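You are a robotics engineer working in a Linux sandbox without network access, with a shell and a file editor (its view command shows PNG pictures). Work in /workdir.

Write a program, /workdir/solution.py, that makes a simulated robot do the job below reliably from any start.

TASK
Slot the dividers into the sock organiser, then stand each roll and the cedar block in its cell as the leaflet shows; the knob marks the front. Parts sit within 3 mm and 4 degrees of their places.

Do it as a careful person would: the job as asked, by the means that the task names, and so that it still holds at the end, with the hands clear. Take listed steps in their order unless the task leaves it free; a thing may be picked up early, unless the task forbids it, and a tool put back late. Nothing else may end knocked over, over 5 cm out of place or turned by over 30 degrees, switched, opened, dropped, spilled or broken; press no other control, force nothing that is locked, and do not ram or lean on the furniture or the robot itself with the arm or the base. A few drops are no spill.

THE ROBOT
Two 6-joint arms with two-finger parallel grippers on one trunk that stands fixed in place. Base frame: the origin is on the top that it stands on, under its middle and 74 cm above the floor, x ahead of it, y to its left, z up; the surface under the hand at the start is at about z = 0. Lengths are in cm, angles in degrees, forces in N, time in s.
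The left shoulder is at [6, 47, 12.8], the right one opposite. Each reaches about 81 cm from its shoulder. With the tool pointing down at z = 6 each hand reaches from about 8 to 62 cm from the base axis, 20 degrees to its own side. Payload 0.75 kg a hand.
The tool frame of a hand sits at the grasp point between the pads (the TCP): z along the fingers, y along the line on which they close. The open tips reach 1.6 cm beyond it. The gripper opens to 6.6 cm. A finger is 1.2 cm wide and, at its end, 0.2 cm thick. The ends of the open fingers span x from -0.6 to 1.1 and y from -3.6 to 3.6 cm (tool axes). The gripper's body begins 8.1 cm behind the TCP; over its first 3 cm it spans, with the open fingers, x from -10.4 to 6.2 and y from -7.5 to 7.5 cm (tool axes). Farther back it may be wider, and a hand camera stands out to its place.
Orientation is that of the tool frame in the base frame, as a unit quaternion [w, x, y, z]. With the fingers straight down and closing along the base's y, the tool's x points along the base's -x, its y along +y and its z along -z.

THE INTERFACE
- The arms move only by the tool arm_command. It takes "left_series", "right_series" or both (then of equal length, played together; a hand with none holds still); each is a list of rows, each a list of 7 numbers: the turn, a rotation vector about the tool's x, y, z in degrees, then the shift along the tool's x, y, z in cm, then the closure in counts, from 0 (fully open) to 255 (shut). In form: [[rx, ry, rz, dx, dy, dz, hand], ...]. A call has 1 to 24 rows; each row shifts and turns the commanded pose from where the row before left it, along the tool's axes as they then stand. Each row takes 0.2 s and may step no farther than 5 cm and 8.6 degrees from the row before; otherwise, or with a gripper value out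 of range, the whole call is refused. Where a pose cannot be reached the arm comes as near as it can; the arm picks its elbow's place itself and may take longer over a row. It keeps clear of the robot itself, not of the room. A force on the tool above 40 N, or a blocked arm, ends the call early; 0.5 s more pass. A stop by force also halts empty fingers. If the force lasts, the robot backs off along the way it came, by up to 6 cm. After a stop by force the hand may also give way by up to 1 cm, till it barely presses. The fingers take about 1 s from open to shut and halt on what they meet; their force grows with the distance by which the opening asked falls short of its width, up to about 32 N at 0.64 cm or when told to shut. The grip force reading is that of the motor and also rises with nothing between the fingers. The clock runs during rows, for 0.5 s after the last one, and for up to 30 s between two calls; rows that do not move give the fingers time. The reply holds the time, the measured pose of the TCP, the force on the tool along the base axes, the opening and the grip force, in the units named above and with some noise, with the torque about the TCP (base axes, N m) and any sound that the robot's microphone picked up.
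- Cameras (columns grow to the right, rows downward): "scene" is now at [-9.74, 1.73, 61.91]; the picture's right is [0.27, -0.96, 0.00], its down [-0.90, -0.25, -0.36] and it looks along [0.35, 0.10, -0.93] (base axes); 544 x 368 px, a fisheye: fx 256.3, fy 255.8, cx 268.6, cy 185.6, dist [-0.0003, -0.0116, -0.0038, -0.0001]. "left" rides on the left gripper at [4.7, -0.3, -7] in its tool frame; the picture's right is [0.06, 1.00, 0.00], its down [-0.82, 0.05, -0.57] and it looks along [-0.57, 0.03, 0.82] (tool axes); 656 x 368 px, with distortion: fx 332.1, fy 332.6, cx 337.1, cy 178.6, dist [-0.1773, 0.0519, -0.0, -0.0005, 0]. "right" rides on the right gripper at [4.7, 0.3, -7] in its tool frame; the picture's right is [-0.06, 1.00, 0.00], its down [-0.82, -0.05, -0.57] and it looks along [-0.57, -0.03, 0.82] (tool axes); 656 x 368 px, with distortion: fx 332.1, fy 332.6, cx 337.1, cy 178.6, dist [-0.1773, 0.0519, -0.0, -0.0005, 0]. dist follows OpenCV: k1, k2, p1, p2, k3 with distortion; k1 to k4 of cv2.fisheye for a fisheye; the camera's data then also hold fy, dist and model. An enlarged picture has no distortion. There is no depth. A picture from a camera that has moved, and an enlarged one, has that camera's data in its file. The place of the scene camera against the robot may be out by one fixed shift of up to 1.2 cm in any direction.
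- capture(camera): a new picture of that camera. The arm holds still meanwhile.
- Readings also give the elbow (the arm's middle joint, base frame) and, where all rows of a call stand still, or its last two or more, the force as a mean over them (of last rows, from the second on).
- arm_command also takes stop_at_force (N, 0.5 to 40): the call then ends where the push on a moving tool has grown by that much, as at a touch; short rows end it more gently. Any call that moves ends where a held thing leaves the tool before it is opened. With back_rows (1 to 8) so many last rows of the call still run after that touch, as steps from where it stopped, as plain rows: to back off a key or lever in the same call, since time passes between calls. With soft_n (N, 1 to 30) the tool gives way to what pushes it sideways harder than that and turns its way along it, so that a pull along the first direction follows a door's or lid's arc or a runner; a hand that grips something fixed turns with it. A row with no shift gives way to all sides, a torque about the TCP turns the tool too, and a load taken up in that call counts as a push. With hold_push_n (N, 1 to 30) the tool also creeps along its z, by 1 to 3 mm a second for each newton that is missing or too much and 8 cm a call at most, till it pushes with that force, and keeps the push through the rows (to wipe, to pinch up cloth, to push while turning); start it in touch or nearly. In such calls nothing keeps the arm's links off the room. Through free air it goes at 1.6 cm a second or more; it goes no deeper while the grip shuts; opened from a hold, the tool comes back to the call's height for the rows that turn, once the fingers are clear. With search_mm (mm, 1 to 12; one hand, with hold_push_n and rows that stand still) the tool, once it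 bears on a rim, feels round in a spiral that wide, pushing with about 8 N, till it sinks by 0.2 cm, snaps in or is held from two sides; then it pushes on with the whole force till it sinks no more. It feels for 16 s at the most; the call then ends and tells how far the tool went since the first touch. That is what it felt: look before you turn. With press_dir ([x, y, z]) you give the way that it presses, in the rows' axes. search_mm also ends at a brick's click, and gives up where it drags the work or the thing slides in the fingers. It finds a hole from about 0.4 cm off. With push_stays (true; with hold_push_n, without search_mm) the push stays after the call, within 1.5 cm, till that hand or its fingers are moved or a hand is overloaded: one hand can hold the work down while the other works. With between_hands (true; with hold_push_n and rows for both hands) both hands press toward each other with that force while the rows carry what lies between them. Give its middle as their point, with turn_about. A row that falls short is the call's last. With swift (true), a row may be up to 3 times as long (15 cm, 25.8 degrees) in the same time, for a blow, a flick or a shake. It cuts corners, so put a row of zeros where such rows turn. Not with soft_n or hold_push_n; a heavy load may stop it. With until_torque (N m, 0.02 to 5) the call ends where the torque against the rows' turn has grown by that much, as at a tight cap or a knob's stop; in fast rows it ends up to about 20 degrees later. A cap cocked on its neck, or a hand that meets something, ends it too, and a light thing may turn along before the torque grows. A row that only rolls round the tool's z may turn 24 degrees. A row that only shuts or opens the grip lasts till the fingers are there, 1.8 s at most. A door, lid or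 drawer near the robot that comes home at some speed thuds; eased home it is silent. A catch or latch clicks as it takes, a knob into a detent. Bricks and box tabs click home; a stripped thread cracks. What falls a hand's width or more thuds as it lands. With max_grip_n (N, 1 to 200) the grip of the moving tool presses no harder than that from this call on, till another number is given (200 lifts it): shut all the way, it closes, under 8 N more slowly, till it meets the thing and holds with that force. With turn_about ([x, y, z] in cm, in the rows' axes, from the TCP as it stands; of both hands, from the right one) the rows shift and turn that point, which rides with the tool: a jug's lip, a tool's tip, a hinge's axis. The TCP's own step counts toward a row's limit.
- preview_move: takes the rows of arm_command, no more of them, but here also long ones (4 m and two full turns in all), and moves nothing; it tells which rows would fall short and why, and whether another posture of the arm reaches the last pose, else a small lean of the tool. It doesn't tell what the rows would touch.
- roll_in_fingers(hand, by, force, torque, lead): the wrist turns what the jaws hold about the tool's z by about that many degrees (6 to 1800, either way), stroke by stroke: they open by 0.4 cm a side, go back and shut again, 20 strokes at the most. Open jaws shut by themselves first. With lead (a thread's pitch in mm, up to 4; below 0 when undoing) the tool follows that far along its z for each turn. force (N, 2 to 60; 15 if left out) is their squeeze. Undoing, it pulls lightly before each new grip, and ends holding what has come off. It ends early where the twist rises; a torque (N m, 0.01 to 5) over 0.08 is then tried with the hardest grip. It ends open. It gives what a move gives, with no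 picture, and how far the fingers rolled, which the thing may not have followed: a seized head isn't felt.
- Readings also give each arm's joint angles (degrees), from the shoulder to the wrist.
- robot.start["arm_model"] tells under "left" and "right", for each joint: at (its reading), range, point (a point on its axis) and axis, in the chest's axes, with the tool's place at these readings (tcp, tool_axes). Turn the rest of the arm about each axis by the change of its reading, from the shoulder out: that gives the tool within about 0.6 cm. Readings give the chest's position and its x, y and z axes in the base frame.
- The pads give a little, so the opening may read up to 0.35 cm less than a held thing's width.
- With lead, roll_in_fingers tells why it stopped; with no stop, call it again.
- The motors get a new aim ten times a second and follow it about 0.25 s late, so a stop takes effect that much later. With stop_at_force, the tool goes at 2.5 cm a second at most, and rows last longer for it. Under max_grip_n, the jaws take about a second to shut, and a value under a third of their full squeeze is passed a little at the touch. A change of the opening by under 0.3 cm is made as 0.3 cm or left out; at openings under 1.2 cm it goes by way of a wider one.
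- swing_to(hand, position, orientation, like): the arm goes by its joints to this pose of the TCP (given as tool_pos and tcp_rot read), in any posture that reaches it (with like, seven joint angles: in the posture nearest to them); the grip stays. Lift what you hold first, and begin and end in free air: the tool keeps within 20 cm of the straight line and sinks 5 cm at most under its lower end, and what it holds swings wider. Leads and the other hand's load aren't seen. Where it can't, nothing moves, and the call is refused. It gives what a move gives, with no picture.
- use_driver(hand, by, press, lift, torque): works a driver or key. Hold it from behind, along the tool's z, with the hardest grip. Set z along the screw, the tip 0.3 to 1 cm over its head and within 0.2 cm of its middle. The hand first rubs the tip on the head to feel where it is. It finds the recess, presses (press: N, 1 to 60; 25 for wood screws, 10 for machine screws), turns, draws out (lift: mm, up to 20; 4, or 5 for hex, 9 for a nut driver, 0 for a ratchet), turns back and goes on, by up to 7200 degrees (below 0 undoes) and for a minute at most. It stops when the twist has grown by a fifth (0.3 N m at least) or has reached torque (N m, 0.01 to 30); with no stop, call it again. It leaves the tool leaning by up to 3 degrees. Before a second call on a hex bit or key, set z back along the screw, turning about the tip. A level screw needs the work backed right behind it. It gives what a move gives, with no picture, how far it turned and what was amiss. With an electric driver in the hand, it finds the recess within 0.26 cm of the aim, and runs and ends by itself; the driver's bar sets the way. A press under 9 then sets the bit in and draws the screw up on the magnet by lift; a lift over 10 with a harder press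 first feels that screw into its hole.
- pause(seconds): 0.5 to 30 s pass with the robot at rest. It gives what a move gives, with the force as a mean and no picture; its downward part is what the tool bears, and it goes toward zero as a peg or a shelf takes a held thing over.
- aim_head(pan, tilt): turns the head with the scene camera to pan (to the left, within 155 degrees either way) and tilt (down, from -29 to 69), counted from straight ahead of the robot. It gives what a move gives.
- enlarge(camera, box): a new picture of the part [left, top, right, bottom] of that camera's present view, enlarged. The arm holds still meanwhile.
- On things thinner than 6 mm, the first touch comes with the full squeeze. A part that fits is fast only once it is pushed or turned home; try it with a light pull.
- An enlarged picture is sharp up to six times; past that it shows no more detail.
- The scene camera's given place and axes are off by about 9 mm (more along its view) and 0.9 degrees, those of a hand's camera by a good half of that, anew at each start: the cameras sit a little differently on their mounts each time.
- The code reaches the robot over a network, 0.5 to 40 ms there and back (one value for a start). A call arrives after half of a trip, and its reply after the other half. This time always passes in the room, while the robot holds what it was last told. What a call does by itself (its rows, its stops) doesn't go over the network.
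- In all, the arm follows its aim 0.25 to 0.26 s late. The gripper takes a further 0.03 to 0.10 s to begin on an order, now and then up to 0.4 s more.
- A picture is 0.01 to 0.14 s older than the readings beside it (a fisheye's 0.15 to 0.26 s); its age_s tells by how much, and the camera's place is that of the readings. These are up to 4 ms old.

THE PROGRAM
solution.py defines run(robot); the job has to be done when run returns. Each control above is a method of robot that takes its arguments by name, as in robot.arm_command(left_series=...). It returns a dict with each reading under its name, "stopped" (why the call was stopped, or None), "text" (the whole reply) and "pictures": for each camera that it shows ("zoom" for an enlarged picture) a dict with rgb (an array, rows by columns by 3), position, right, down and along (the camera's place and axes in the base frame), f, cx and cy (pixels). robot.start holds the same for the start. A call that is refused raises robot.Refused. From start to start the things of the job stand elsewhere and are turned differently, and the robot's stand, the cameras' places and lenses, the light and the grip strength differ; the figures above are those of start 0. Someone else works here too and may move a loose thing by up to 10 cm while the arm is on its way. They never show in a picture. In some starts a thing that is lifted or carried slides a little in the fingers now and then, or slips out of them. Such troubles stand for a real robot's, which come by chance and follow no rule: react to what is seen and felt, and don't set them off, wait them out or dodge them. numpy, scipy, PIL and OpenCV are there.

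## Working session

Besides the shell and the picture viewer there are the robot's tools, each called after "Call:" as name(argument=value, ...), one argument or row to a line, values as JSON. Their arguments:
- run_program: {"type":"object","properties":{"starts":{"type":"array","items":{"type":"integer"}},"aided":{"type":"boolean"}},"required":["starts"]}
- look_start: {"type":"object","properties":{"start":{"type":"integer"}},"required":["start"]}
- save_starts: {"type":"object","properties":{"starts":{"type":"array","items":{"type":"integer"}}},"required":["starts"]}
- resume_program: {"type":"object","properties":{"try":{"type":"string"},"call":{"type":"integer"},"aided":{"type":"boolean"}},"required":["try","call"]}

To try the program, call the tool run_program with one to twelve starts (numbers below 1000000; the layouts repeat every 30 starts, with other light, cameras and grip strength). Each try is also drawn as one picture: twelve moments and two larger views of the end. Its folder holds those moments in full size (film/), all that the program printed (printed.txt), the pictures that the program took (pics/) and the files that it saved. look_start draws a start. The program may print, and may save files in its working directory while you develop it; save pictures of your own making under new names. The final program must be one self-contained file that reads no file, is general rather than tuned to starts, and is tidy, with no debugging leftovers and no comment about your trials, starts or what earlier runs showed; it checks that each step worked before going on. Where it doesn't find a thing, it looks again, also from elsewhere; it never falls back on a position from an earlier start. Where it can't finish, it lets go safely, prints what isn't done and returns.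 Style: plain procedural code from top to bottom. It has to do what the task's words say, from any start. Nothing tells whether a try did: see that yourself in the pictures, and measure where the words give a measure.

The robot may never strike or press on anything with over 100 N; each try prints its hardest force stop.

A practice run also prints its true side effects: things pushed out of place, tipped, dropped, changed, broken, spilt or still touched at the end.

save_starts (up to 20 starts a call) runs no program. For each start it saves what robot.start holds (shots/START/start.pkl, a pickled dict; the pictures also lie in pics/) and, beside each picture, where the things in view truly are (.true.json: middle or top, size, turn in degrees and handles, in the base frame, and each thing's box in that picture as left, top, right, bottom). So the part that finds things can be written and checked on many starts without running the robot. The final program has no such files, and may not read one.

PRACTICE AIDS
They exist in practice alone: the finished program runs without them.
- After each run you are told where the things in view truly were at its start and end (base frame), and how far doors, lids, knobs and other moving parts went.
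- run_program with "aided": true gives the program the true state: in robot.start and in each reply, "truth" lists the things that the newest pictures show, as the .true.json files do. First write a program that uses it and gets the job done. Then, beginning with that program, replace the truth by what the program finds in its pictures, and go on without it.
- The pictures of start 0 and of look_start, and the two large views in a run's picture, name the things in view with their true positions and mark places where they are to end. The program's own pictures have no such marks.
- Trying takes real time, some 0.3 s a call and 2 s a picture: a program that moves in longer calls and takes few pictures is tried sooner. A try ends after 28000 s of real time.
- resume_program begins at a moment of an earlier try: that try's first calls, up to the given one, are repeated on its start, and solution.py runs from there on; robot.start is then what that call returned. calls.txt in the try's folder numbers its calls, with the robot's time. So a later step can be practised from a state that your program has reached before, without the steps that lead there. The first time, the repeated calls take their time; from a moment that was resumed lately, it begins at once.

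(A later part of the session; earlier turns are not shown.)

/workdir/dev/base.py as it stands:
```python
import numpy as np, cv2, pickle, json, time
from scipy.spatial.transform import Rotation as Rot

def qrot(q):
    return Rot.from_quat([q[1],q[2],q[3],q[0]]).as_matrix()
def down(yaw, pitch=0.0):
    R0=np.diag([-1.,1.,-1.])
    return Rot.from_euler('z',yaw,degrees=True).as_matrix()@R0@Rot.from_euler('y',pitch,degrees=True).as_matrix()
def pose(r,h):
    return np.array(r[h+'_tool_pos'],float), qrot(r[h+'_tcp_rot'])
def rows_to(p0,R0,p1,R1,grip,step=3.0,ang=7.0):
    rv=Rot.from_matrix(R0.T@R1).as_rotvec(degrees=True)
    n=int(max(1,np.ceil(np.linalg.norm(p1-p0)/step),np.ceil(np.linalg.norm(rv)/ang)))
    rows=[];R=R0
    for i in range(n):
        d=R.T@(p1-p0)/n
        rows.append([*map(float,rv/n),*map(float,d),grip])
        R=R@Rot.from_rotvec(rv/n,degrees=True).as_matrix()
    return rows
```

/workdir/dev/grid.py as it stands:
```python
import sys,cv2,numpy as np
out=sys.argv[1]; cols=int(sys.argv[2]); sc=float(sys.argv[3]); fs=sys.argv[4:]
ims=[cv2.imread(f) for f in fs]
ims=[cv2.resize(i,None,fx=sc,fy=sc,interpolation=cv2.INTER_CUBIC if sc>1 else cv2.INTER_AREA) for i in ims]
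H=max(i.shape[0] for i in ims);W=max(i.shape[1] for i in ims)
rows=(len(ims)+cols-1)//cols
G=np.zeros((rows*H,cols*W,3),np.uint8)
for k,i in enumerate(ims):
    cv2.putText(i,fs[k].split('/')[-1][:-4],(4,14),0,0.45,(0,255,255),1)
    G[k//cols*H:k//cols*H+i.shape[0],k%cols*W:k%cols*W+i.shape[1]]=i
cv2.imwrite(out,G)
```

View /workdir/view/a.png

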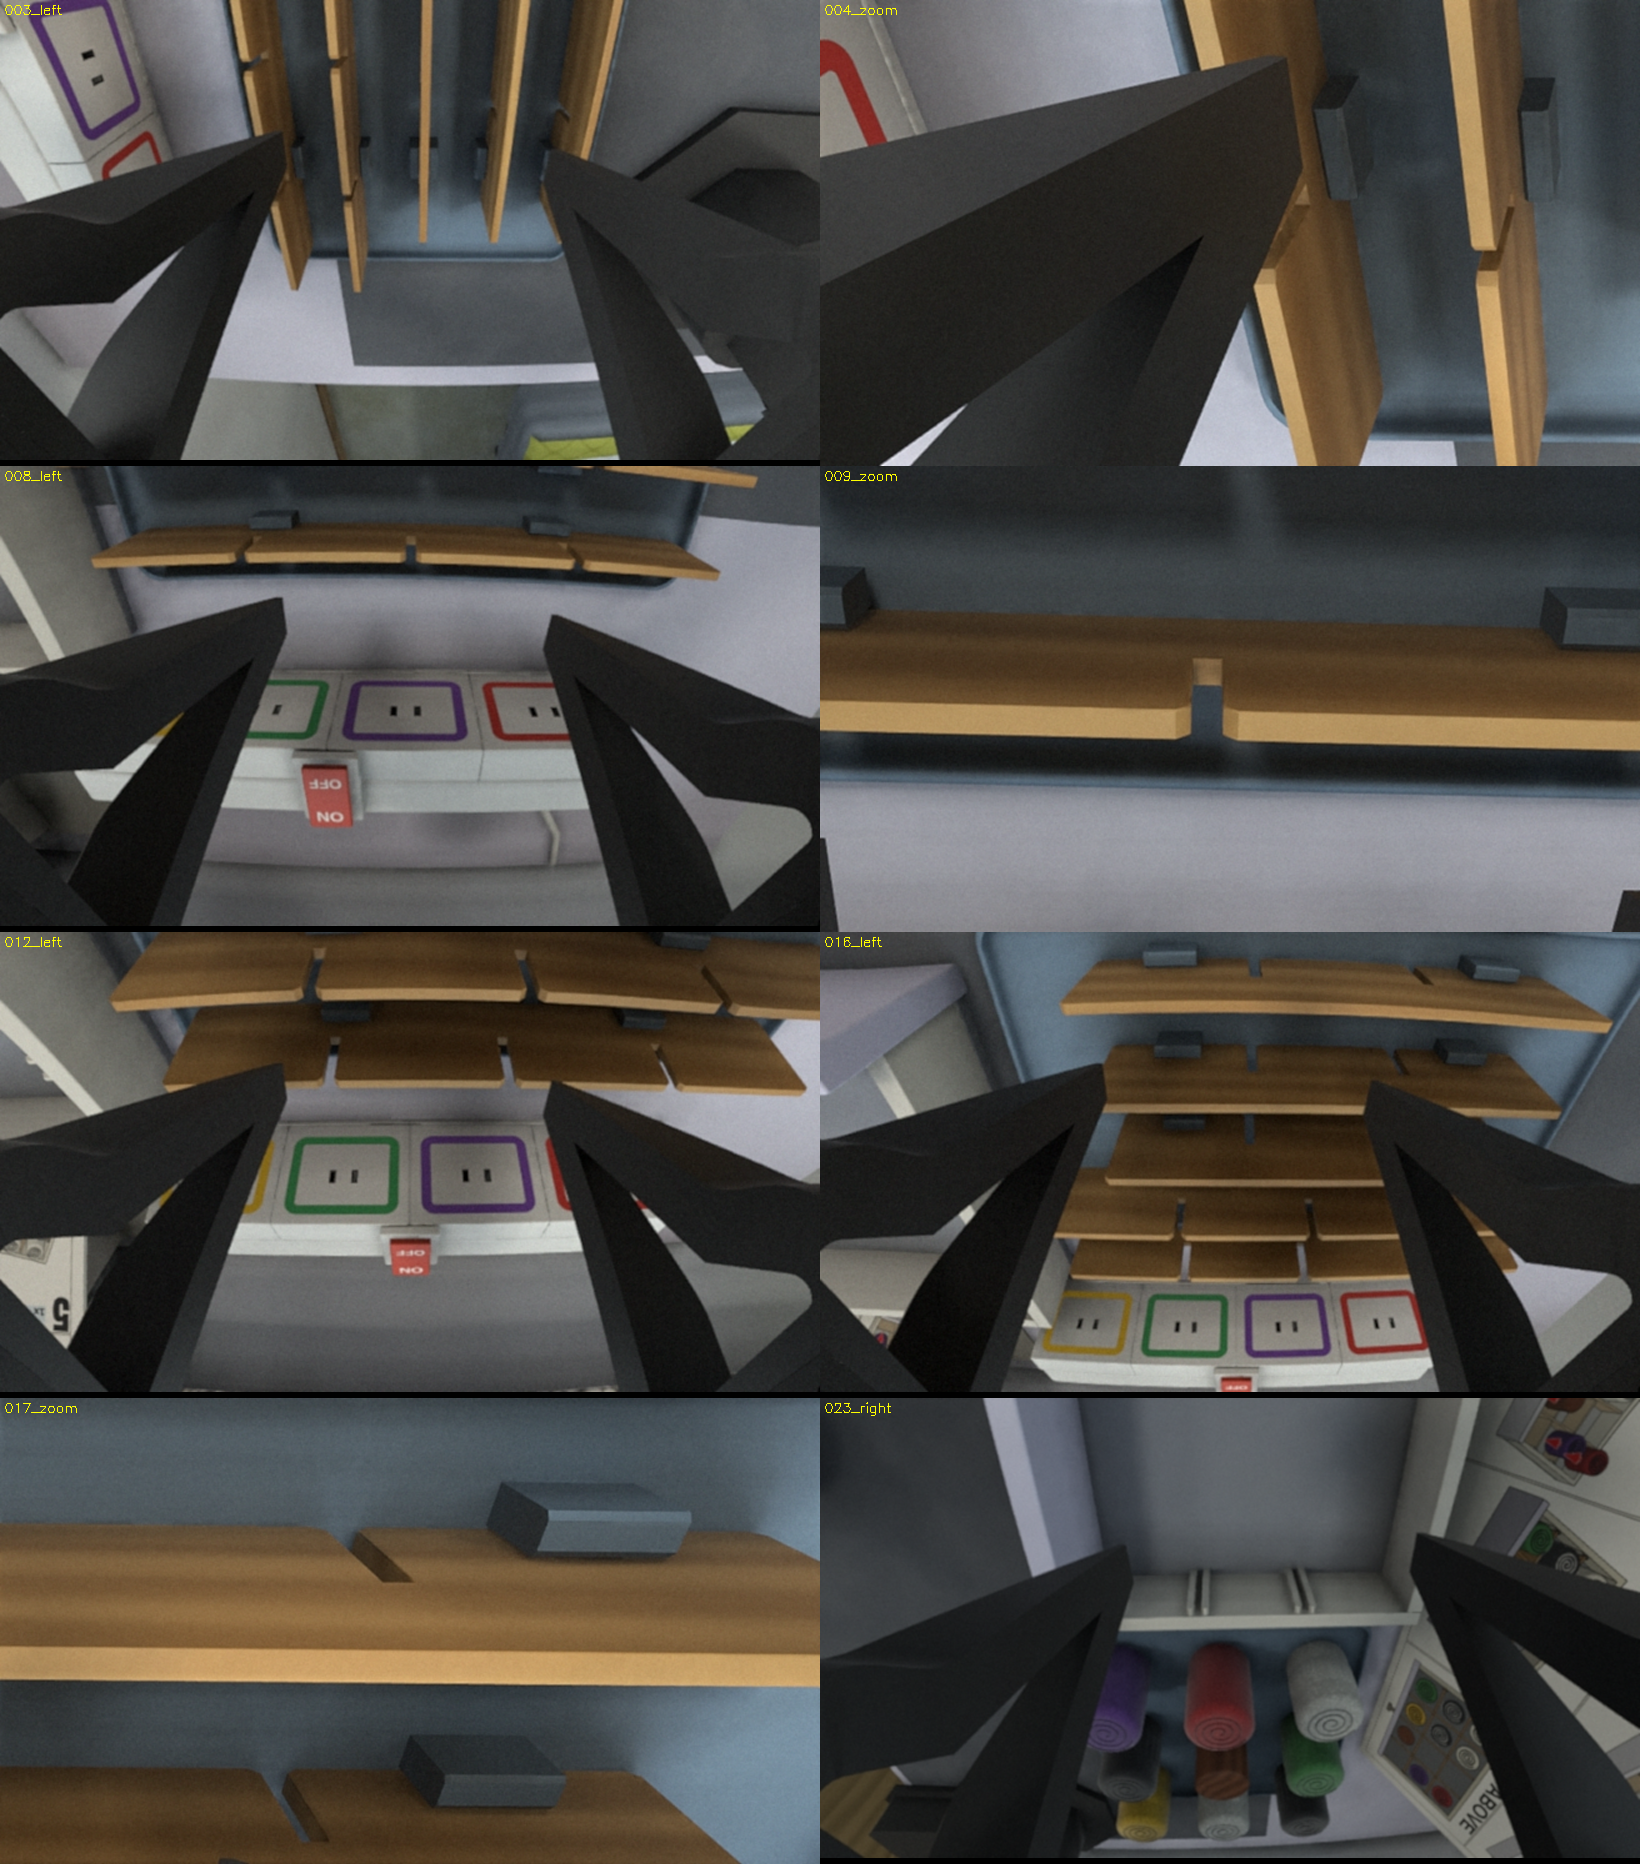

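View /workdir/view/b.png

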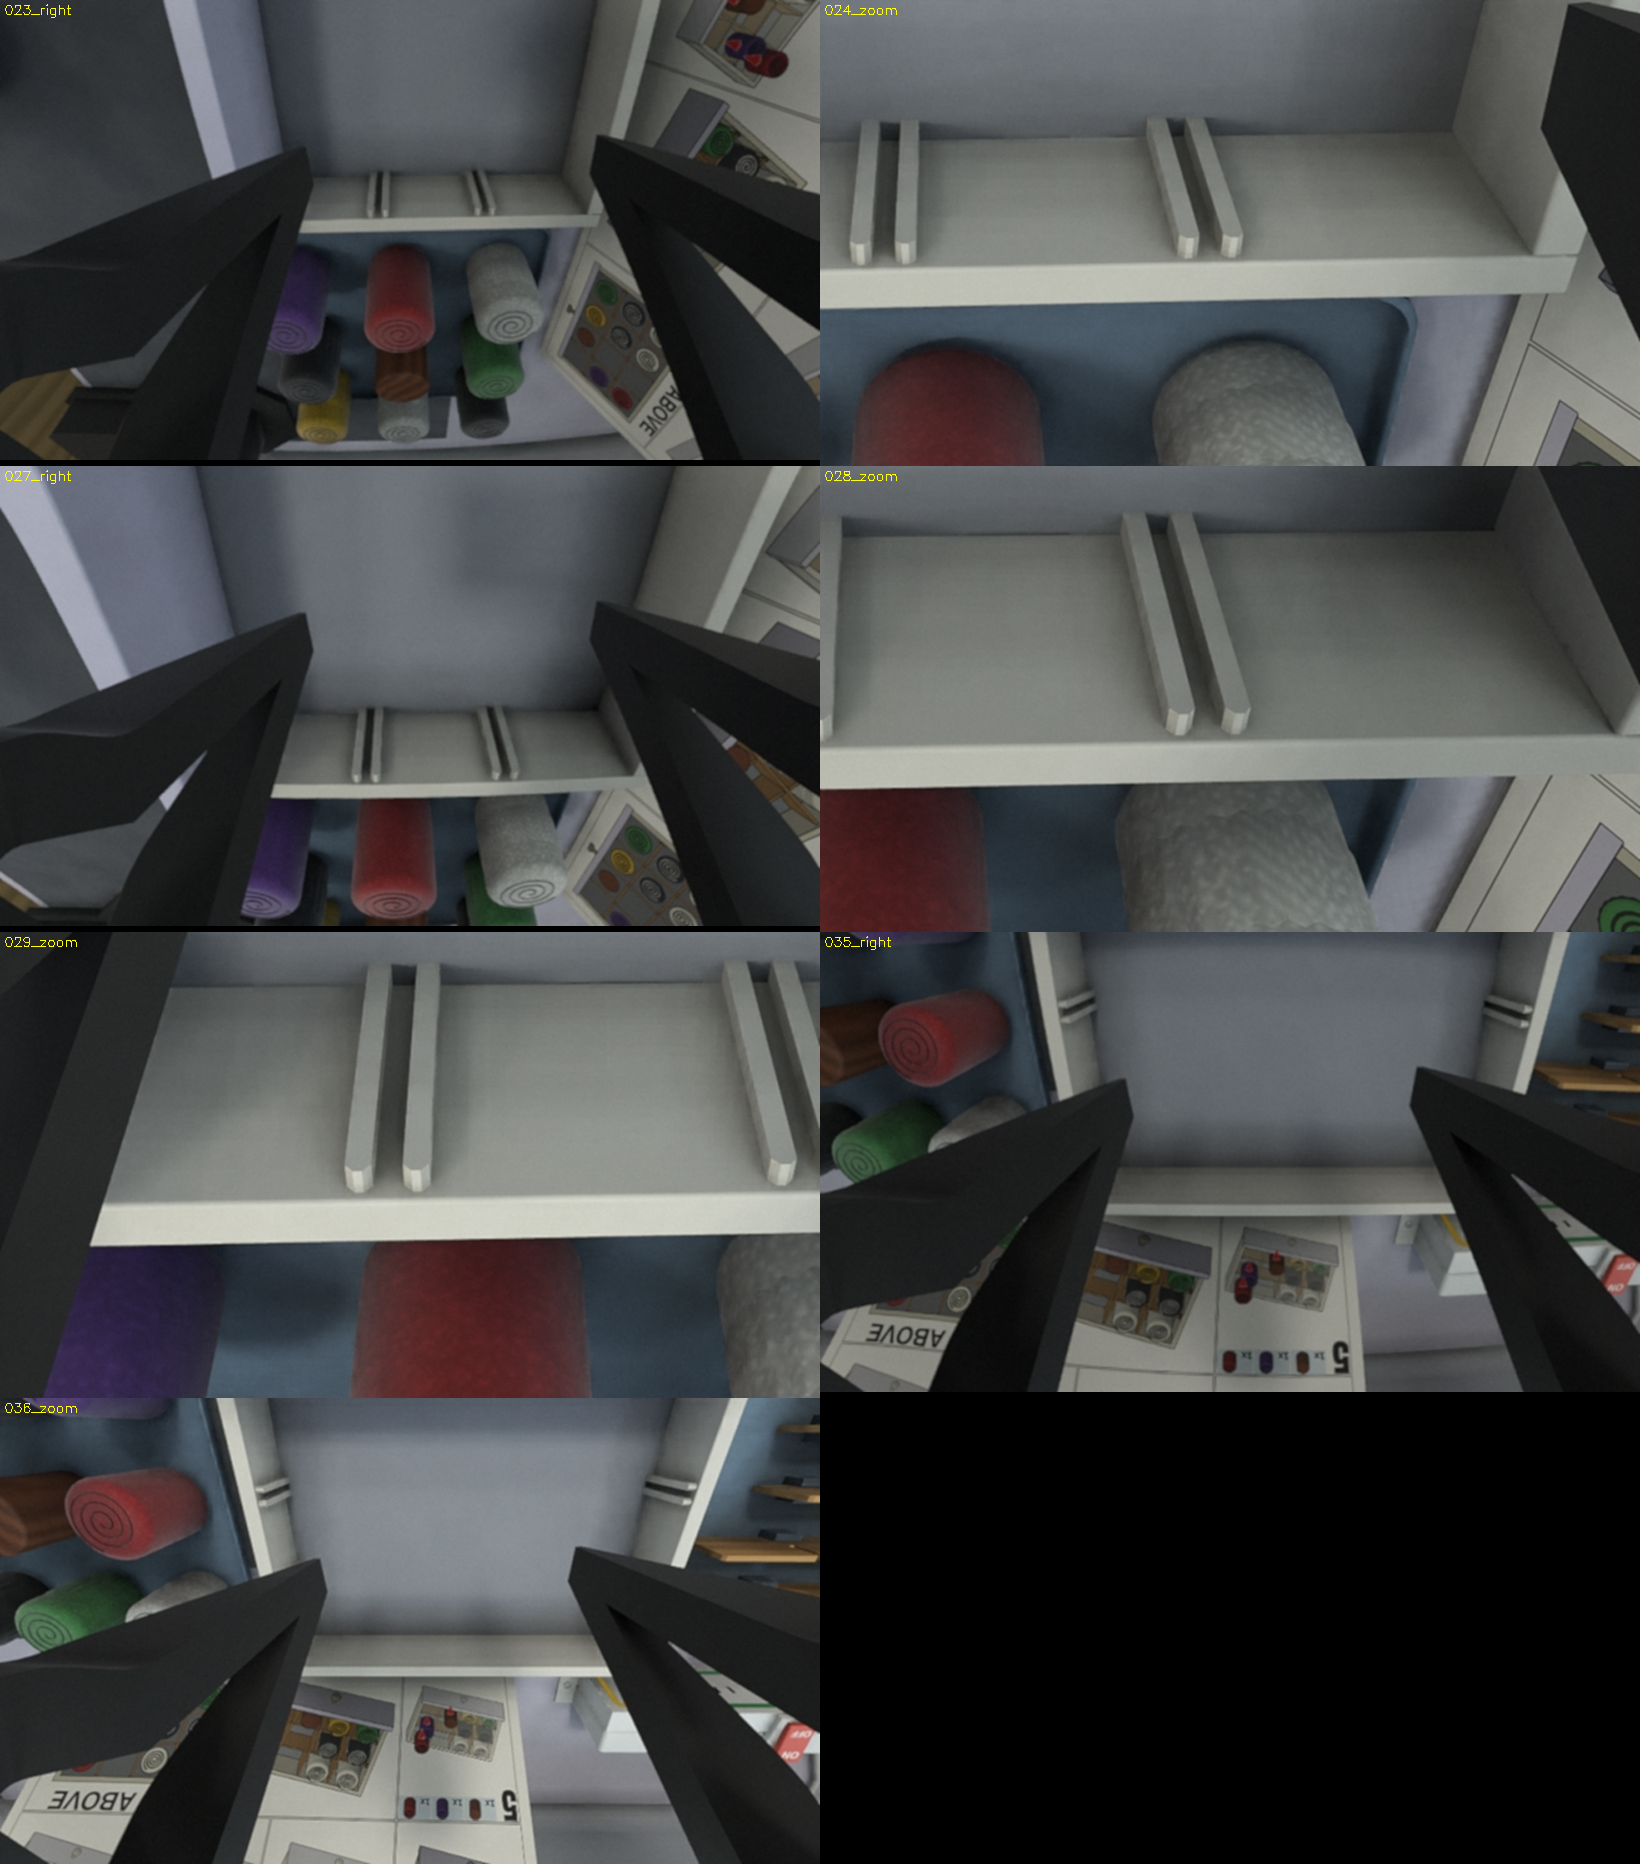

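```bash
cd /workdir; cat >> dev/base.py <<'E'
def project(pic,P):
    R=np.array([pic['right'],pic['down'],pic['along']])
    q=(np.array(P,float).reshape(-1,3)-pic['position'])@R.T
    K=np.array([[pic['f'],0,pic['cx']],[0,pic.get('fy',pic['f']),pic['cy']],[0,0,1]])
    if pic.get('model')=='fisheye':
        return cv2.fisheye.projectPoints(q.reshape(-1,1,3),np.zeros(3),np.zeros(3),K,np.array(pic['dist']))[0].reshape(-1,2)
    return cv2.projectPoints(q.reshape(-1,1,3),np.zeros(3),np.zeros(3),K,np.array(pic.get('dist',np.zeros(5))))[0].reshape(-1,2)
class Log:
    def __init__(s,robot): s.robot=robot; s.log=[('start',{},robot.start)]; s.start=robot.start; s.Refused=robot.Refused
    def __getattr__(s,n):
        def f(**k):
            r=getattr(s.robot,n)(**k); s.log.append((n,k,r)); return r
        return f
    def save(s): pickle.dump(s.log,open('log.pkl','wb'))
E
cat dev/base.py > solution.py; cat >> solution.py <<'E'
def run(robot):
    robot=Log(robot)
    r=robot.start
    def go(h,p,R,grip=0):
        nonlocal r
        p0,R0=pose(r,h)
        rows=rows_to(p0,R0,np.array(p,float),R,grip)
        for i in range(0,len(rows),24):
            r=robot.arm_command(**{h+'_series':rows[i:i+24]})
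        r=robot.pause(seconds=0.5)
        p1,R1=pose(r,h)
        print(h,p,'->',p1,np.round(Rot.from_matrix(R.T@R1).as_rotvec(degrees=True),2),r['stopped'],r[h+'_joint angles'],r[h+'_ft_force'])
    def zoom_at(cam,c,P,half):
        pic=c['pictures'][cam]
        u=project(pic,P)[0]
        H,W=pic['rgb'].shape[:2]
        hv=half if cam=='scene' else half*0.56
        u=np.clip(u,[half,hv],[W-half,H-hv])
        z=robot.enlarge(camera=cam,box=[int(u[0]-half),int(u[1]-hv),int(u[0]+half),int(u[1]+hv)])
        print(z['text'],z['pictures']['zoom']['rgb'].shape)
    go('left',[25,45,28],down(0))
    go('right',[25,-40,28],down(0))
    r=robot.aim_head(pan=3,tilt=58)
    r=robot.pause(seconds=0.5)
    c=robot.capture(camera='scene')
    zoom_at('scene',c,[31,2,4],70)
    zoom_at('scene',c,[31,12,4],42)
    zoom_at('scene',c,[31,-8,4],42)
    zoom_at('scene',c,[31,34,4],60)
    for p,R in [([26,12,24],down(-90,20)),([33,5,16],down(-90)),([30,8,18],down(90,0)),([26,4,20],down(0,10)),([28,4,18],down(-150,0)),([26,12,14],down(-50,-20)),([20,16,14],down(-60,-20))]:
        go('left',p,R)
        c=robot.capture(camera='left')
        robot.enlarge(camera='left',box=[170,0,490,180])
    go('left',[33,2,16],down(-90))
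    def step(d,n=1,rot=(0,0,0)):
        nonlocal r
        p0,R0=pose(r,'left')
        dd=R0.T@np.array(d,float)/n
        r=robot.arm_command(left_series=[[*[x/n for x in rot],*map(float,dd),0]]*n)
        p1,R1=pose(r,'left')
        print(d,rot,'moved',np.round(p1-p0,2),np.round(Rot.from_matrix(R0.T@R1).as_rotvec(degrees=True),2),'at',p1,r['left_joint angles'],r['left_ft_force'],r['time_s'])
    for i in range(3): step([0,0,0])
    for i in range(6): step([0.1,0,0])
    for i in range(10): step([-0.1,0,0])
    for i in range(6): step([0,0,-0.2])
    for i in range(10): step([0,0,0.2])
    for i in range(4): step([0,0,0],1,(0,0,0.3))
    for i in range(6): step([0,0,0],1,(0,0,-0.3))
    robot.save()
E
```

```text
(no output)
```

Call:
run_program(
  starts=[0],
)

```text
start 0: the program ran to its end; ended at 71 s after 87 calls; force stops 0; side effects: none; picture: runs/006_start0/film.png
truly, at the start (base frame, cm): sock organiser middle [31.5, 2.0, 4.4], turned -90.0 degrees; long divider middle [37.8, 33.8, 2.9], turned -90.0 degrees; long divider middle [33.8, 33.8, 2.9], turned -90.0 degrees; short divider middle [29.8, 33.8, 2.9], turned -90.0 degrees; short divider middle [25.8, 33.9, 2.9], turned -90.0 degrees; short divider middle [21.8, 33.9, 2.9], turned -90.0 degrees; sock roll middle [30.5, -37.2, 4.0], turned -90.0 degrees; sock roll middle [38.7, -20.8, 4.0], turned -90.0 degrees; sock roll middle [22.3, -29.0, 4.0], turned -90.0 degrees; sock roll middle [38.7, -37.2, 4.0], turned -90.0 degrees; sock roll middle [38.7, -29.0, 4.0], turned -90.0 degrees; sock roll middle [22.3, -37.2, 4.0], turned -90.0 degrees; rolled tie middle [30.5, -20.8, 4.2], turned -90.0 degrees; rolled tie middle [22.3, -20.8, 4.2], turned -90.0 degrees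; cedar block middle [30.5, -29.0, 3.9], turned -90.0 degrees; sock tray middle [30.5, -29.0, 0.6], turned -90.0 degrees
truly, at the end (base frame, cm): sock organiser middle [31.5, 2.0, 4.4], turned -90.0 degrees; long divider middle [37.8, 33.8, 2.9], turned -90.0 degrees; long divider middle [33.8, 33.8, 2.9], turned -90.0 degrees; short divider middle [29.8, 33.8, 2.9], turned -90.0 degrees; short divider middle [25.8, 33.9, 2.9], turned -90.0 degrees; short divider middle [21.8, 33.9, 2.9], turned -90.0 degrees; sock roll middle [30.5, -37.2, 4.0], turned -90.0 degrees; sock roll middle [38.7, -20.8, 4.0], turned -90.0 degrees; sock roll middle [22.3, -29.0, 4.0], turned -90.0 degrees; sock roll middle [38.7, -37.2, 4.0], turned -90.0 degrees; sock roll middle [38.7, -29.0, 4.0], turned -90.0 degrees; sock roll middle [22.3, -37.2, 4.0], turned -90.0 degrees; rolled tie middle [30.5, -20.8, 4.2], turned -90.0 degrees; rolled tie middle [22.3, -20.8, 4.2], turned -90.0 degrees; cedar block middle [30.5, -29.0, 3.9], turned -90.0 degrees; organiser leaflet middle [55.6, -13.6, 13.3], turned -92.0 degrees
truly, parts that move: socket bar switch turns from -6 (shut) to 6 (open) degrees: -6 at the start, -6 to -6 on the way, -6 at the end
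5.4, 0.0, 53.4, 0.3, 92.2, -30.9] [-1.7, 1.7, -6.5] 59.7
[0, 0, 0.2] (0, 0, 0) moved [ 0.   -0.02  0.31] [0. 0. 0.] at [32.19  2.2  14.8 ] [59.6, 35.4, 0.0, 52.8, 0.3, 92.7, -30.9] [-1.8, 1.2, -6.5] 60.4
[0, 0, 0.2] (0, 0, 0) moved [ 0.05 -0.05  0.54] [-0.08 -0.24  0.  ] at [32.24  2.15 15.34] [59.6, 35.3, 0.0, 51.9, 0.3, 93.4, -30.9] [-2.0, 3.9, -5.5] 61.1
[0, 0, 0.2] (0, 0, 0) moved [-0.02  0.01  0.29] [-0.08 -0.08  0.  ] at [32.22  2.16 15.63] [59.6, 35.3, 0.0, 51.3, 0.3, 94.0, -30.9] [-3.6, 4.7, -6.0] 61.8
[0, 0, 0.2] (0, 0, 0) moved [0.   0.02 0.08] [ 0.08  0.08 -0.  ] at [32.22  2.18 15.71] [59.6, 35.3, 0.0, 51.1, 0.3, 94.2, -30.9] [-2.8, 4.8, -6.6] 62.6
[0, 0, 0.2] (0, 0, 0) moved [-0.02  0.02  0.26] [0. 0. 0.] at [32.2   2.2  15.97] [59.6, 35.3, 0.0, 50.7, 0.3, 94.6, -30.9] [-2.4, 5.6, -5.7] 63.3
[0, 0, 0.2] (0, 0, 0) moved [ 0.03 -0.07  0.4 ] [-0.16 -0.32  0.  ] at [32.23  2.13 16.37] [59.6, 35.3, 0.0, 50.0, 0.3, 95.1, -30.9] [-4.5, 7.8, -7.0] 64.0
[0, 0, 0] (0, 0, 0.3) moved [ 0.   -0.01  0.02] [0. 0. 0.] at [32.23  2.12 16.39] [59.6, 35.3, 0.0, 49.9, 0.3, 95.1, -30.9] [-2.7, 4.8, -5.0] 64.7
[0, 0, 0] (0, 0, 0.3) moved [0.   0.04 0.02] [-0.08  0.08  0.16] at [32.23  2.16 16.41] [59.6, 35.3, 0.0, 49.9, 0.2, 95.2, -31.1] [-4.0, 6.1, -5.6] 65.4
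[0, 0, 0] (0, 0, 0.3) moved [0.   0.05 0.02] [0.08 0.08 0.24] at [32.23  2.21 16.43] [59.6, 35.3, 0.0, 49.9, 0.1, 95.3, -31.3] [-4.3, 7.1, -5.9] 66.1
[0, 0, 0] (0, 0, 0.3) moved [-0.05 -0.05  0.02] [-0.08  0.08  0.24] at [32.18  2.16 16.45] [59.7, 35.3, 0.0, 49.9, 0.1, 95.3, -31.4] [-4.1, 6.9, -5.8] 66.8
[0, 0, 0] (0, 0, -0.3) moved [0.   0.   0.01] [0. 0. 0.] at [32.18  2.16 16.46] [59.7, 35.3, 0.0, 49.8, 0.1, 95.3, -31.5] [-0.1, 0.6, -2.8] 67.6
[0, 0, 0] (0, 0, -0.3) moved [ 0.   -0.01  0.02] [0. 0. 0.] at [32.18  2.15 16.48] [59.7, 35.2, 0.0, 49.8, 0.1, 95.4, -31.5] [-1.2, 0.0, -3.0] 68.3
[0, 0, 0] (0, 0, -0.3) moved [-0.1   0.02  0.09] [ 0.08  0.08 -0.32] at [32.08  2.17 16.57] [59.7, 35.2, 0.0, 49.6, 0.2, 95.7, -31.1] [-5.7, 10.3, -5.8] 69.0
[0, 0, 0] (0, 0, -0.3) moved [ 0.01 -0.04  0.16] [-0.16 -0.16 -0.  ] at [32.09  2.13 16.73] [59.7, 35.2, 0.0, 49.3, 0.2, 95.8, -31.1] [-3.2, 4.5, -2.5] 69.7
[0, 0, 0] (0, 0, -0.3) moved [ 0.05 -0.03  0.  ] [-0.   -0.16 -0.32] at [32.14  2.1  16.73] [59.7, 35.2, 0.0, 49.3, 0.1, 95.7, -30.8] [6.3, -10.6, 4.5] 70.4
[0, 0, 0] (0, 0, -0.3) moved [-0.02 -0.02  0.  ] [ 0.   -0.   -0.16] at [32.12  2.08 16.73] [59.7, 35.2, 0.0, 49.3, 0.2, 95.7, -30.6] [6.4, -10.9, 3.5] 71.1
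```

```bash
cd /workdir; cat runs/006_start0/printed.txt | cut -c1-200; ls runs/006_start0; python3 dev/grid.py view/a.png 3 0.8 $(ls runs/006_start0/pics/*_left.png | tail -n +2)
```

```text
left [25, 45, 28] -> [25.09 45.45 27.82] [ 1.03 -0.23  0.11] None [3.6, -30.9, 0.0, 109.0, 1.0, 101.7, 3.7] [7.3, -1.2, 5.1]
right [25, -40, 28] -> [ 25.39 -39.83  27.9 ] [-0.46 -0.23 -0.11] None [19.9, -28.1, 0.0, 107.0, 0.4, 100.8, 19.8] [7.0, 3.4, 4.2]
3.67 times; it has an f, cx and cy of its own (544, 544, 3)
6.21 times; it has an f, cx and cy of its own (544, 544, 3)
6.20 times; it has an f, cx and cy of its own (544, 544, 3)
3.51 times; it has an f, cx and cy of its own (544, 544, 3)
left [26, 12, 24] -> [25.72 11.82 23.72] [ 0.15  0.78 -0.38] None [64.9, 22.4, 0.0, 59.7, -9.5, 116.6, -27.6] [-6.4, 14.9, -7.5]
left [33, 5, 16] -> [33.14  4.95 16.5 ] [-0.32 -0.    0.16] None [57.2, 29.6, 0.0, 59.4, -0.2, 90.9, -33.0] [0.5, -1.9, 4.7]
left [30, 8, 18] -> [30.58  7.06 16.46] [ -0.74  -1.07 -36.77] None [58.2, 23.3, 0.0, 69.7, 0.4, 88.1, -175.1] [7.4, -12.5, -0.2]
left [26, 4, 20] -> [30.52  7.06 16.48] [   9.49   -5.84 -126.37] None [58.3, 23.2, 0.0, 69.8, 0.4, 88.1, -175.1] [7.9, -11.3, -0.7]
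left [28, 4, 18] -> [27.78  4.29 18.81] [-1.06  0.43  0.45] None [63.2, 24.0, 0.0, 64.2, -0.5, 90.9, -87.3] [-6.9, 14.0, -6.7]
left [26, 12, 14] -> [26.05 11.79 13.66] [-0.11  0.74 -0.07] None [62.4, -0.1, 0.0, 110.2, -5.4, 51.2, 15.2] [6.0, -9.6, -0.1]
left [20, 16, 14] -> [20.2  15.79 14.14] [-0.43 -0.25 -0.23] None [67.3, -12.5, 0.0, 123.0, -4.0, 49.5, 9.6] [4.7, -9.5, 1.8]
left [33, 2, 16] -> [32.51  2.26 16.52] [ 0.   -0.65  0.49] None [59.2, 34.6, 0.0, 50.8, 0.3, 94.1, -31.2] [-9.8, 17.6, -6.0]
[0, 0, 0] (0, 0, 0) moved [ 0.   -0.01  0.01] [0. 0. 0.] at [32.51  2.25 16.53] [59.2, 34.6, 0.0, 50.8, 0.3, 94.1, -31.2] [-9.8, 15.8, -5.9] 39.6
[0, 0, 0] (0, 0, 0) moved [0.01 0.   0.  ] [0. 0. 0.] at [32.52  2.25 16.53] [59.2, 34.6, 0.0, 50.8, 0.3, 94.1, -31.2] [-9.7, 15.6, -5.8] 40.3
[0, 0, 0] (0, 0, 0) moved [0. 0. 0.] [0. 0. 0.] at [32.52  2.25 16.53] [59.2, 34.6, 0.0, 50.7, 0.3, 94.1, -31.2] [-8.8, 14.9, -5.5] 41.0
[0.1, 0, 0] (0, 0, 0) moved [ 0.01 -0.01  0.  ] [0. 0. 0.] at [32.53  2.24 16.53] [59.2, 34.7, 0.0, 50.7, 0.3, 94.2, -31.3] [-11.4, 17.5, -6.3] 41.7
[0.1, 0, 0] (0, 0, 0) moved [ 0.14 -0.01 -0.09] [ 0.08  0.08 -0.  ] at [32.67  2.23 16.44] [59.1, 34.9, 0.0, 50.4, 0.3, 94.2, -31.4] [-11.7, 17.7, -7.5] 42.5
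[0.1, 0, 0] (0, 0, 0) moved [ 0.03 -0.03  0.01] [-0.08 -0.08  0.  ] at [32.7   2.2  16.45] [59.1, 35.0, 0.0, 50.3, 0.3, 94.3, -31.4] [-10.4, 18.0, -6.6] 43.3
[0.1, 0, 0] (0, 0, 0) moved [ 0.09  0.05 -0.08] [ 0.16  0.16 -0.  ] at [32.79  2.25 16.37] [59.0, 35.2, 0.0, 50.2, 0.3, 94.3, -31.5] [-10.9, 17.3, -5.9] 44.0
[0.1, 0, 0] (0, 0, 0) moved [ 0.16 -0.12 -0.02] [-0.16 -0.16  0.  ] at [32.95  2.13 16.35] [58.9, 35.5, 0.0, 49.5, 0.3, 94.5, -31.6] [-10.6, 18.5, -6.5] 44.7
[0.1, 0, 0] (0, 0, 0) moved [ 0.05 -0.01 -0.01] [0. 0. 0.] at [33.    2.12 16.34] [58.8, 35.6, 0.0, 49.4, 0.3, 94.5, -31.7] [-11.1, 17.3, -6.7] 45.4
[-0.1, 0, 0] (0, 0, 0) moved [ 0.04  0.01 -0.04] [0. 0. 0.] at [33.04  2.13 16.3 ] [58.8, 35.7, 0.0, 49.3, 0.3, 94.6, -31.7] [0.1, -0.5, 2.1] 46.1
[-0.1, 0, 0] (0, 0, 0) moved [ 0.01  0.   -0.01] [0. 0. 0.] at [33.05  2.13 16.29] [58.8, 35.7, 0.0, 49.3, 0.3, 94.5, -31.7] [-3.4, 5.7, -1.7] 46.8
[-0.1, 0, 0] (0, 0, 0) moved [0. 0. 0.] [0. 0. 0.] at [33.05  2.13 16.29] [58.8, 35.7, 0.0, 49.3, 0.3, 94.5, -31.7] [1.4, -1.5, 1.8] 47.5
[-0.1, 0, 0] (0, 0, 0) moved [-0.1  -0.02 -0.13] [ 0.08  0.24 -0.08] at [32.95  2.11 16.16] [58.9, 35.7, 0.0, 49.6, 0.3, 94.4, -31.5] [6.9, -9.9, 5.8] 48.3
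[-0.1, 0, 0] (0, 0, 0) moved [-0.04 -0.02 -0.02] [0. 0. 0.] at [32.91  2.09 16.14] [58.9, 35.7, 0.0, 49.6, 0.3, 94.4, -31.5] [5.0, -8.3, 4.8] 49.0
[-0.1, 0, 0] (0, 0, 0) moved [-0.01  0.   -0.01] [0. 0. 0.] at [32.9   2.09 16.13] [59.0, 35.7, 0.0, 49.6, 0.3, 94.4, -31.5] [4.7, -7.9, 3.6] 49.7
[-0.1, 0, 0] (0, 0, 0) moved [-0.16  0.06 -0.38] [ 0.33  0.32 -0.08] at [32.74  2.15 15.75] [59.1, 35.7, 0.0, 50.4, 0.3, 94.2, -31.4] [9.8, -15.5, 5.3] 50.4
[-0.1, 0, 0] (0, 0, 0) moved [-0.2  -0.01 -0.2 ] [0.08 0.24 0.16] at [32.54  2.14 15.55] [59.3, 35.7, 0.0, 50.8, 0.3, 94.0, -31.2] [10.3, -17.2, 5.2] 51.1
[-0.1, 0, 0] (0, 0, 0) moved [-0.12 -0.04 -0.13] [ 0.    0.16 -0.  ] at [32.42  2.1  15.42] [59.4, 35.7, 0.0, 51.0, 0.3, 93.8, -31.1] [10.9, -17.9, 5.6] 51.8
[-0.1, 0, 0] (0, 0, 0) moved [-0.15  0.03 -0.24] [ 0.16  0.16 -0.  ] at [32.27  2.13 15.18] [59.5, 35.6, 0.0, 51.6, 0.3, 93.6, -31.0] [12.9, -22.7, 5.0] 52.5
[0, 0, -0.2] (0, 0, 0) moved [-0.01 -0.06 -0.16] [-0.08 -0.08  0.  ] at [32.26  2.07 15.02] [59.6, 35.6, 0.0, 52.0, 0.3, 93.1, -30.9] [12.5, -20.4, 4.5] 53.3
[0, 0, -0.2] (0, 0, 0) moved [-0.02  0.06 -0.27] [ 0.08  0.08 -0.  ] at [32.24  2.13 14.75] [59.6, 35.6, 0.0, 52.5, 0.3, 92.8, -30.9] [13.8, -21.5, 4.7] 54.0
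[0, 0, -0.2] (0, 0, 0) moved [ 0.01 -0.02 -0.05] [0. 0. 0.] at [32.25  2.11 14.7 ] [59.6, 35.6, 0.0, 52.7, 0.3, 92.5, -30.9] [13.4, -20.7, 3.7] 54.7
[0, 0, -0.2] (0, 0, 0) moved [ 0.02 -0.01 -0.15] [0. 0. 0.] at [32.27  2.1  14.55] [59.6, 35.5, 0.0, 53.0, 0.3, 92.2, -30.9] [12.1, -20.8, 4.2] 55.4
[0, 0, -0.2] (0, 0, 0) moved [-0.02  0.02 -0.37] [-0.   -0.   -0.08] at [32.25  2.12 14.18] [59.6, 35.5, 0.0, 53.8, 0.3, 91.5, -30.9] [13.0, -22.3, 4.3] 56.1
[0, 0, -0.2] (0, 0, 0) moved [-0.03  0.02 -0.14] [0. 0. 0.] at [32.22  2.14 14.04] [59.6, 35.5, 0.0, 54.1, 0.3, 91.3, -30.9] [7.9, -14.7, 1.3] 56.8
[0, 0, 0.2] (0, 0, 0) moved [0.   0.   0.02] [0. 0. 0.] at [32.22  2.14 14.06] [59.6, 35.4, 0.0, 54.1, 0.3, 91.2, -30.9] [5.1, -9.1, -0.8] 57.6
[0, 0, 0.2] (0, 0, 0) moved [0.   0.07 0.  ] [ 0.    0.16 -0.08] at [32.22  2.21 14.06] [59.6, 35.4, 0.0, 54.1, 0.3, 91.5, -30.9] [-0.8, 1.7, -6.9] 58.3
[0, 0, 0.2] (0, 0, 0) moved [-0.01 -0.06  0.36] [-0.   -0.16  0.16] at [32.21  2.15 14.42] [59.6, 35.4, 0.0, 53.5, 0.3, 91.9, -30.9] [-1.3, 3.3, -6.1] 59.0
[0, 0, 0.2] (0, 0, 0) moved [-0.02  0.07  0.07] [ 0.    0.16 -0.  ] at [32.19  2.22 14.49] [59.6, 35.4, 0.0, 53.4, 0.3, 92.2, -30.9] [-1.7, 1.7, -6.5] 59.7
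[0, 0, 0.2] (0, 0, 0) moved [ 0.   -0.02  0.31] [0. 0. 0.] at [32.19  2.2  14.8 ] [59.6, 35.4, 0.0, 52.8, 0.3, 92.7, -30.9] [-1.8, 1.2, -6.5] 60.4
[0, 0, 0.2] (0, 0, 0) moved [ 0.05 -0.05  0.54] [-0.08 -0.24  0.  ] at [32.24  2.15 15.34] [59.6, 35.3, 0.0, 51.9, 0.3, 93.4, -30.9] [-2.0, 3.9, -5.5] 61.1
[0, 0, 0.2] (0, 0, 0) moved [-0.02  0.01  0.29] [-0.08 -0.08  0.  ] at [32.22  2.16 15.63] [59.6, 35.3, 0.0, 51.3, 0.3, 94.0, -30.9] [-3.6, 4.7, -6.0] 61.8
[0, 0, 0.2] (0, 0, 0) moved [0.   0.02 0.08] [ 0.08  0.08 -0.  ] at [32.22  2.18 15.71] [59.6, 35.3, 0.0, 51.1, 0.3, 94.2, -30.9] [-2.8, 4.8, -6.6] 62.6
[0, 0, 0.2] (0, 0, 0) moved [-0.02  0.02  0.26] [0. 0. 0.] at [32.2   2.2  15.97] [59.6, 35.3, 0.0, 50.7, 0.3, 94.6, -30.9] [-2.4, 5.6, -5.7] 63.3
[0, 0, 0.2] (0, 0, 0) moved [ 0.03 -0.07  0.4 ] [-0.16 -0.32  0.  ] at [32.23  2.13 16.37] [59.6, 35.3, 0.0, 50.0, 0.3, 95.1, -30.9] [-4.5, 7.8, -7.0] 64.0
[0, 0, 0] (0, 0, 0.3) moved [ 0.   -0.01  0.02] [0. 0. 0.] at [32.23  2.12 16.39] [59.6, 35.3, 0.0, 49.9, 0.3, 95.1, -30.9] [-2.7, 4.8, -5.0] 64.7
[0, 0, 0] (0, 0, 0.3) moved [0.   0.04 0.02] [-0.08  0.08  0.16] at [32.23  2.16 16.41] [59.6, 35.3, 0.0, 49.9, 0.2, 95.2, -31.1] [-4.0, 6.1, -5.6] 65.4
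[0, 0, 0] (0, 0, 0.3) moved [0.   0.05 0.02] [0.08 0.08 0.24] at [32.23  2.21 16.43] [59.6, 35.3, 0.0, 49.9, 0.1, 95.3, -31.3] [-4.3, 7.1, -5.9] 66.1
[0, 0, 0] (0, 0, 0.3) moved [-0.05 -0.05  0.02] [-0.08  0.08  0.24] at [32.18  2.16 16.45] [59.7, 35.3, 0.0, 49.9, 0.1, 95.3, -31.4] [-4.1, 6.9, -5.8] 66.8
[0, 0, 0] (0, 0, -0.3) moved [0.   0.   0.01] [0. 0. 0.] at [32.18  2.16 16.46] [59.7, 35.3, 0.0, 49.8, 0.1, 95.3, -31.5] [-0.1, 0.6, -2.8] 67.6
[0, 0, 0] (0, 0, -0.3) moved [ 0.   -0.01  0.02] [0. 0. 0.] at [32.18  2.15 16.48] [59.7, 35.2, 0.0, 49.8, 0.1, 95.4, -31.5] [-1.2, 0.0, -3.0] 68.3
[0, 0, 0] (0, 0, -0.3) moved [-0.1   0.02  0.09] [ 0.08  0.08 -0.32] at [32.08  2.17 16.57] [59.7, 35.2, 0.0, 49.6, 0.2, 95.7, -31.1] [-5.7, 10.3, -5.8] 69.0
[0, 0, 0] (0, 0, -0.3) moved [ 0.01 -0.04  0.16] [-0.16 -0.16 -0.  ] at [32.09  2.13 16.73] [59.7, 35.2, 0.0, 49.3, 0.2, 95.8, -31.1] [-3.2, 4.5, -2.5] 69.7
[0, 0, 0] (0, 0, -0.3) moved [ 0.05 -0.03  0.  ] [-0.   -0.16 -0.32] at [32.14  2.1  16.73] [59.7, 35.2, 0.0, 49.3, 0.1, 95.7, -30.8] [6.3, -10.6, 4.5] 70.4
[0, 0, 0] (0, 0, -0.3) moved [-0.02 -0.02  0.  ] [ 0.   -0.   -0.16] at [32.12  2.08 16.73] [59.7, 35.2, 0.0, 49.3, 0.2, 95.7, -30.6] [6.4, -10.9, 3.5] 71.1
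calls.txt
film
film.png
log.pkl
pics
printed.txt
solution.py
```

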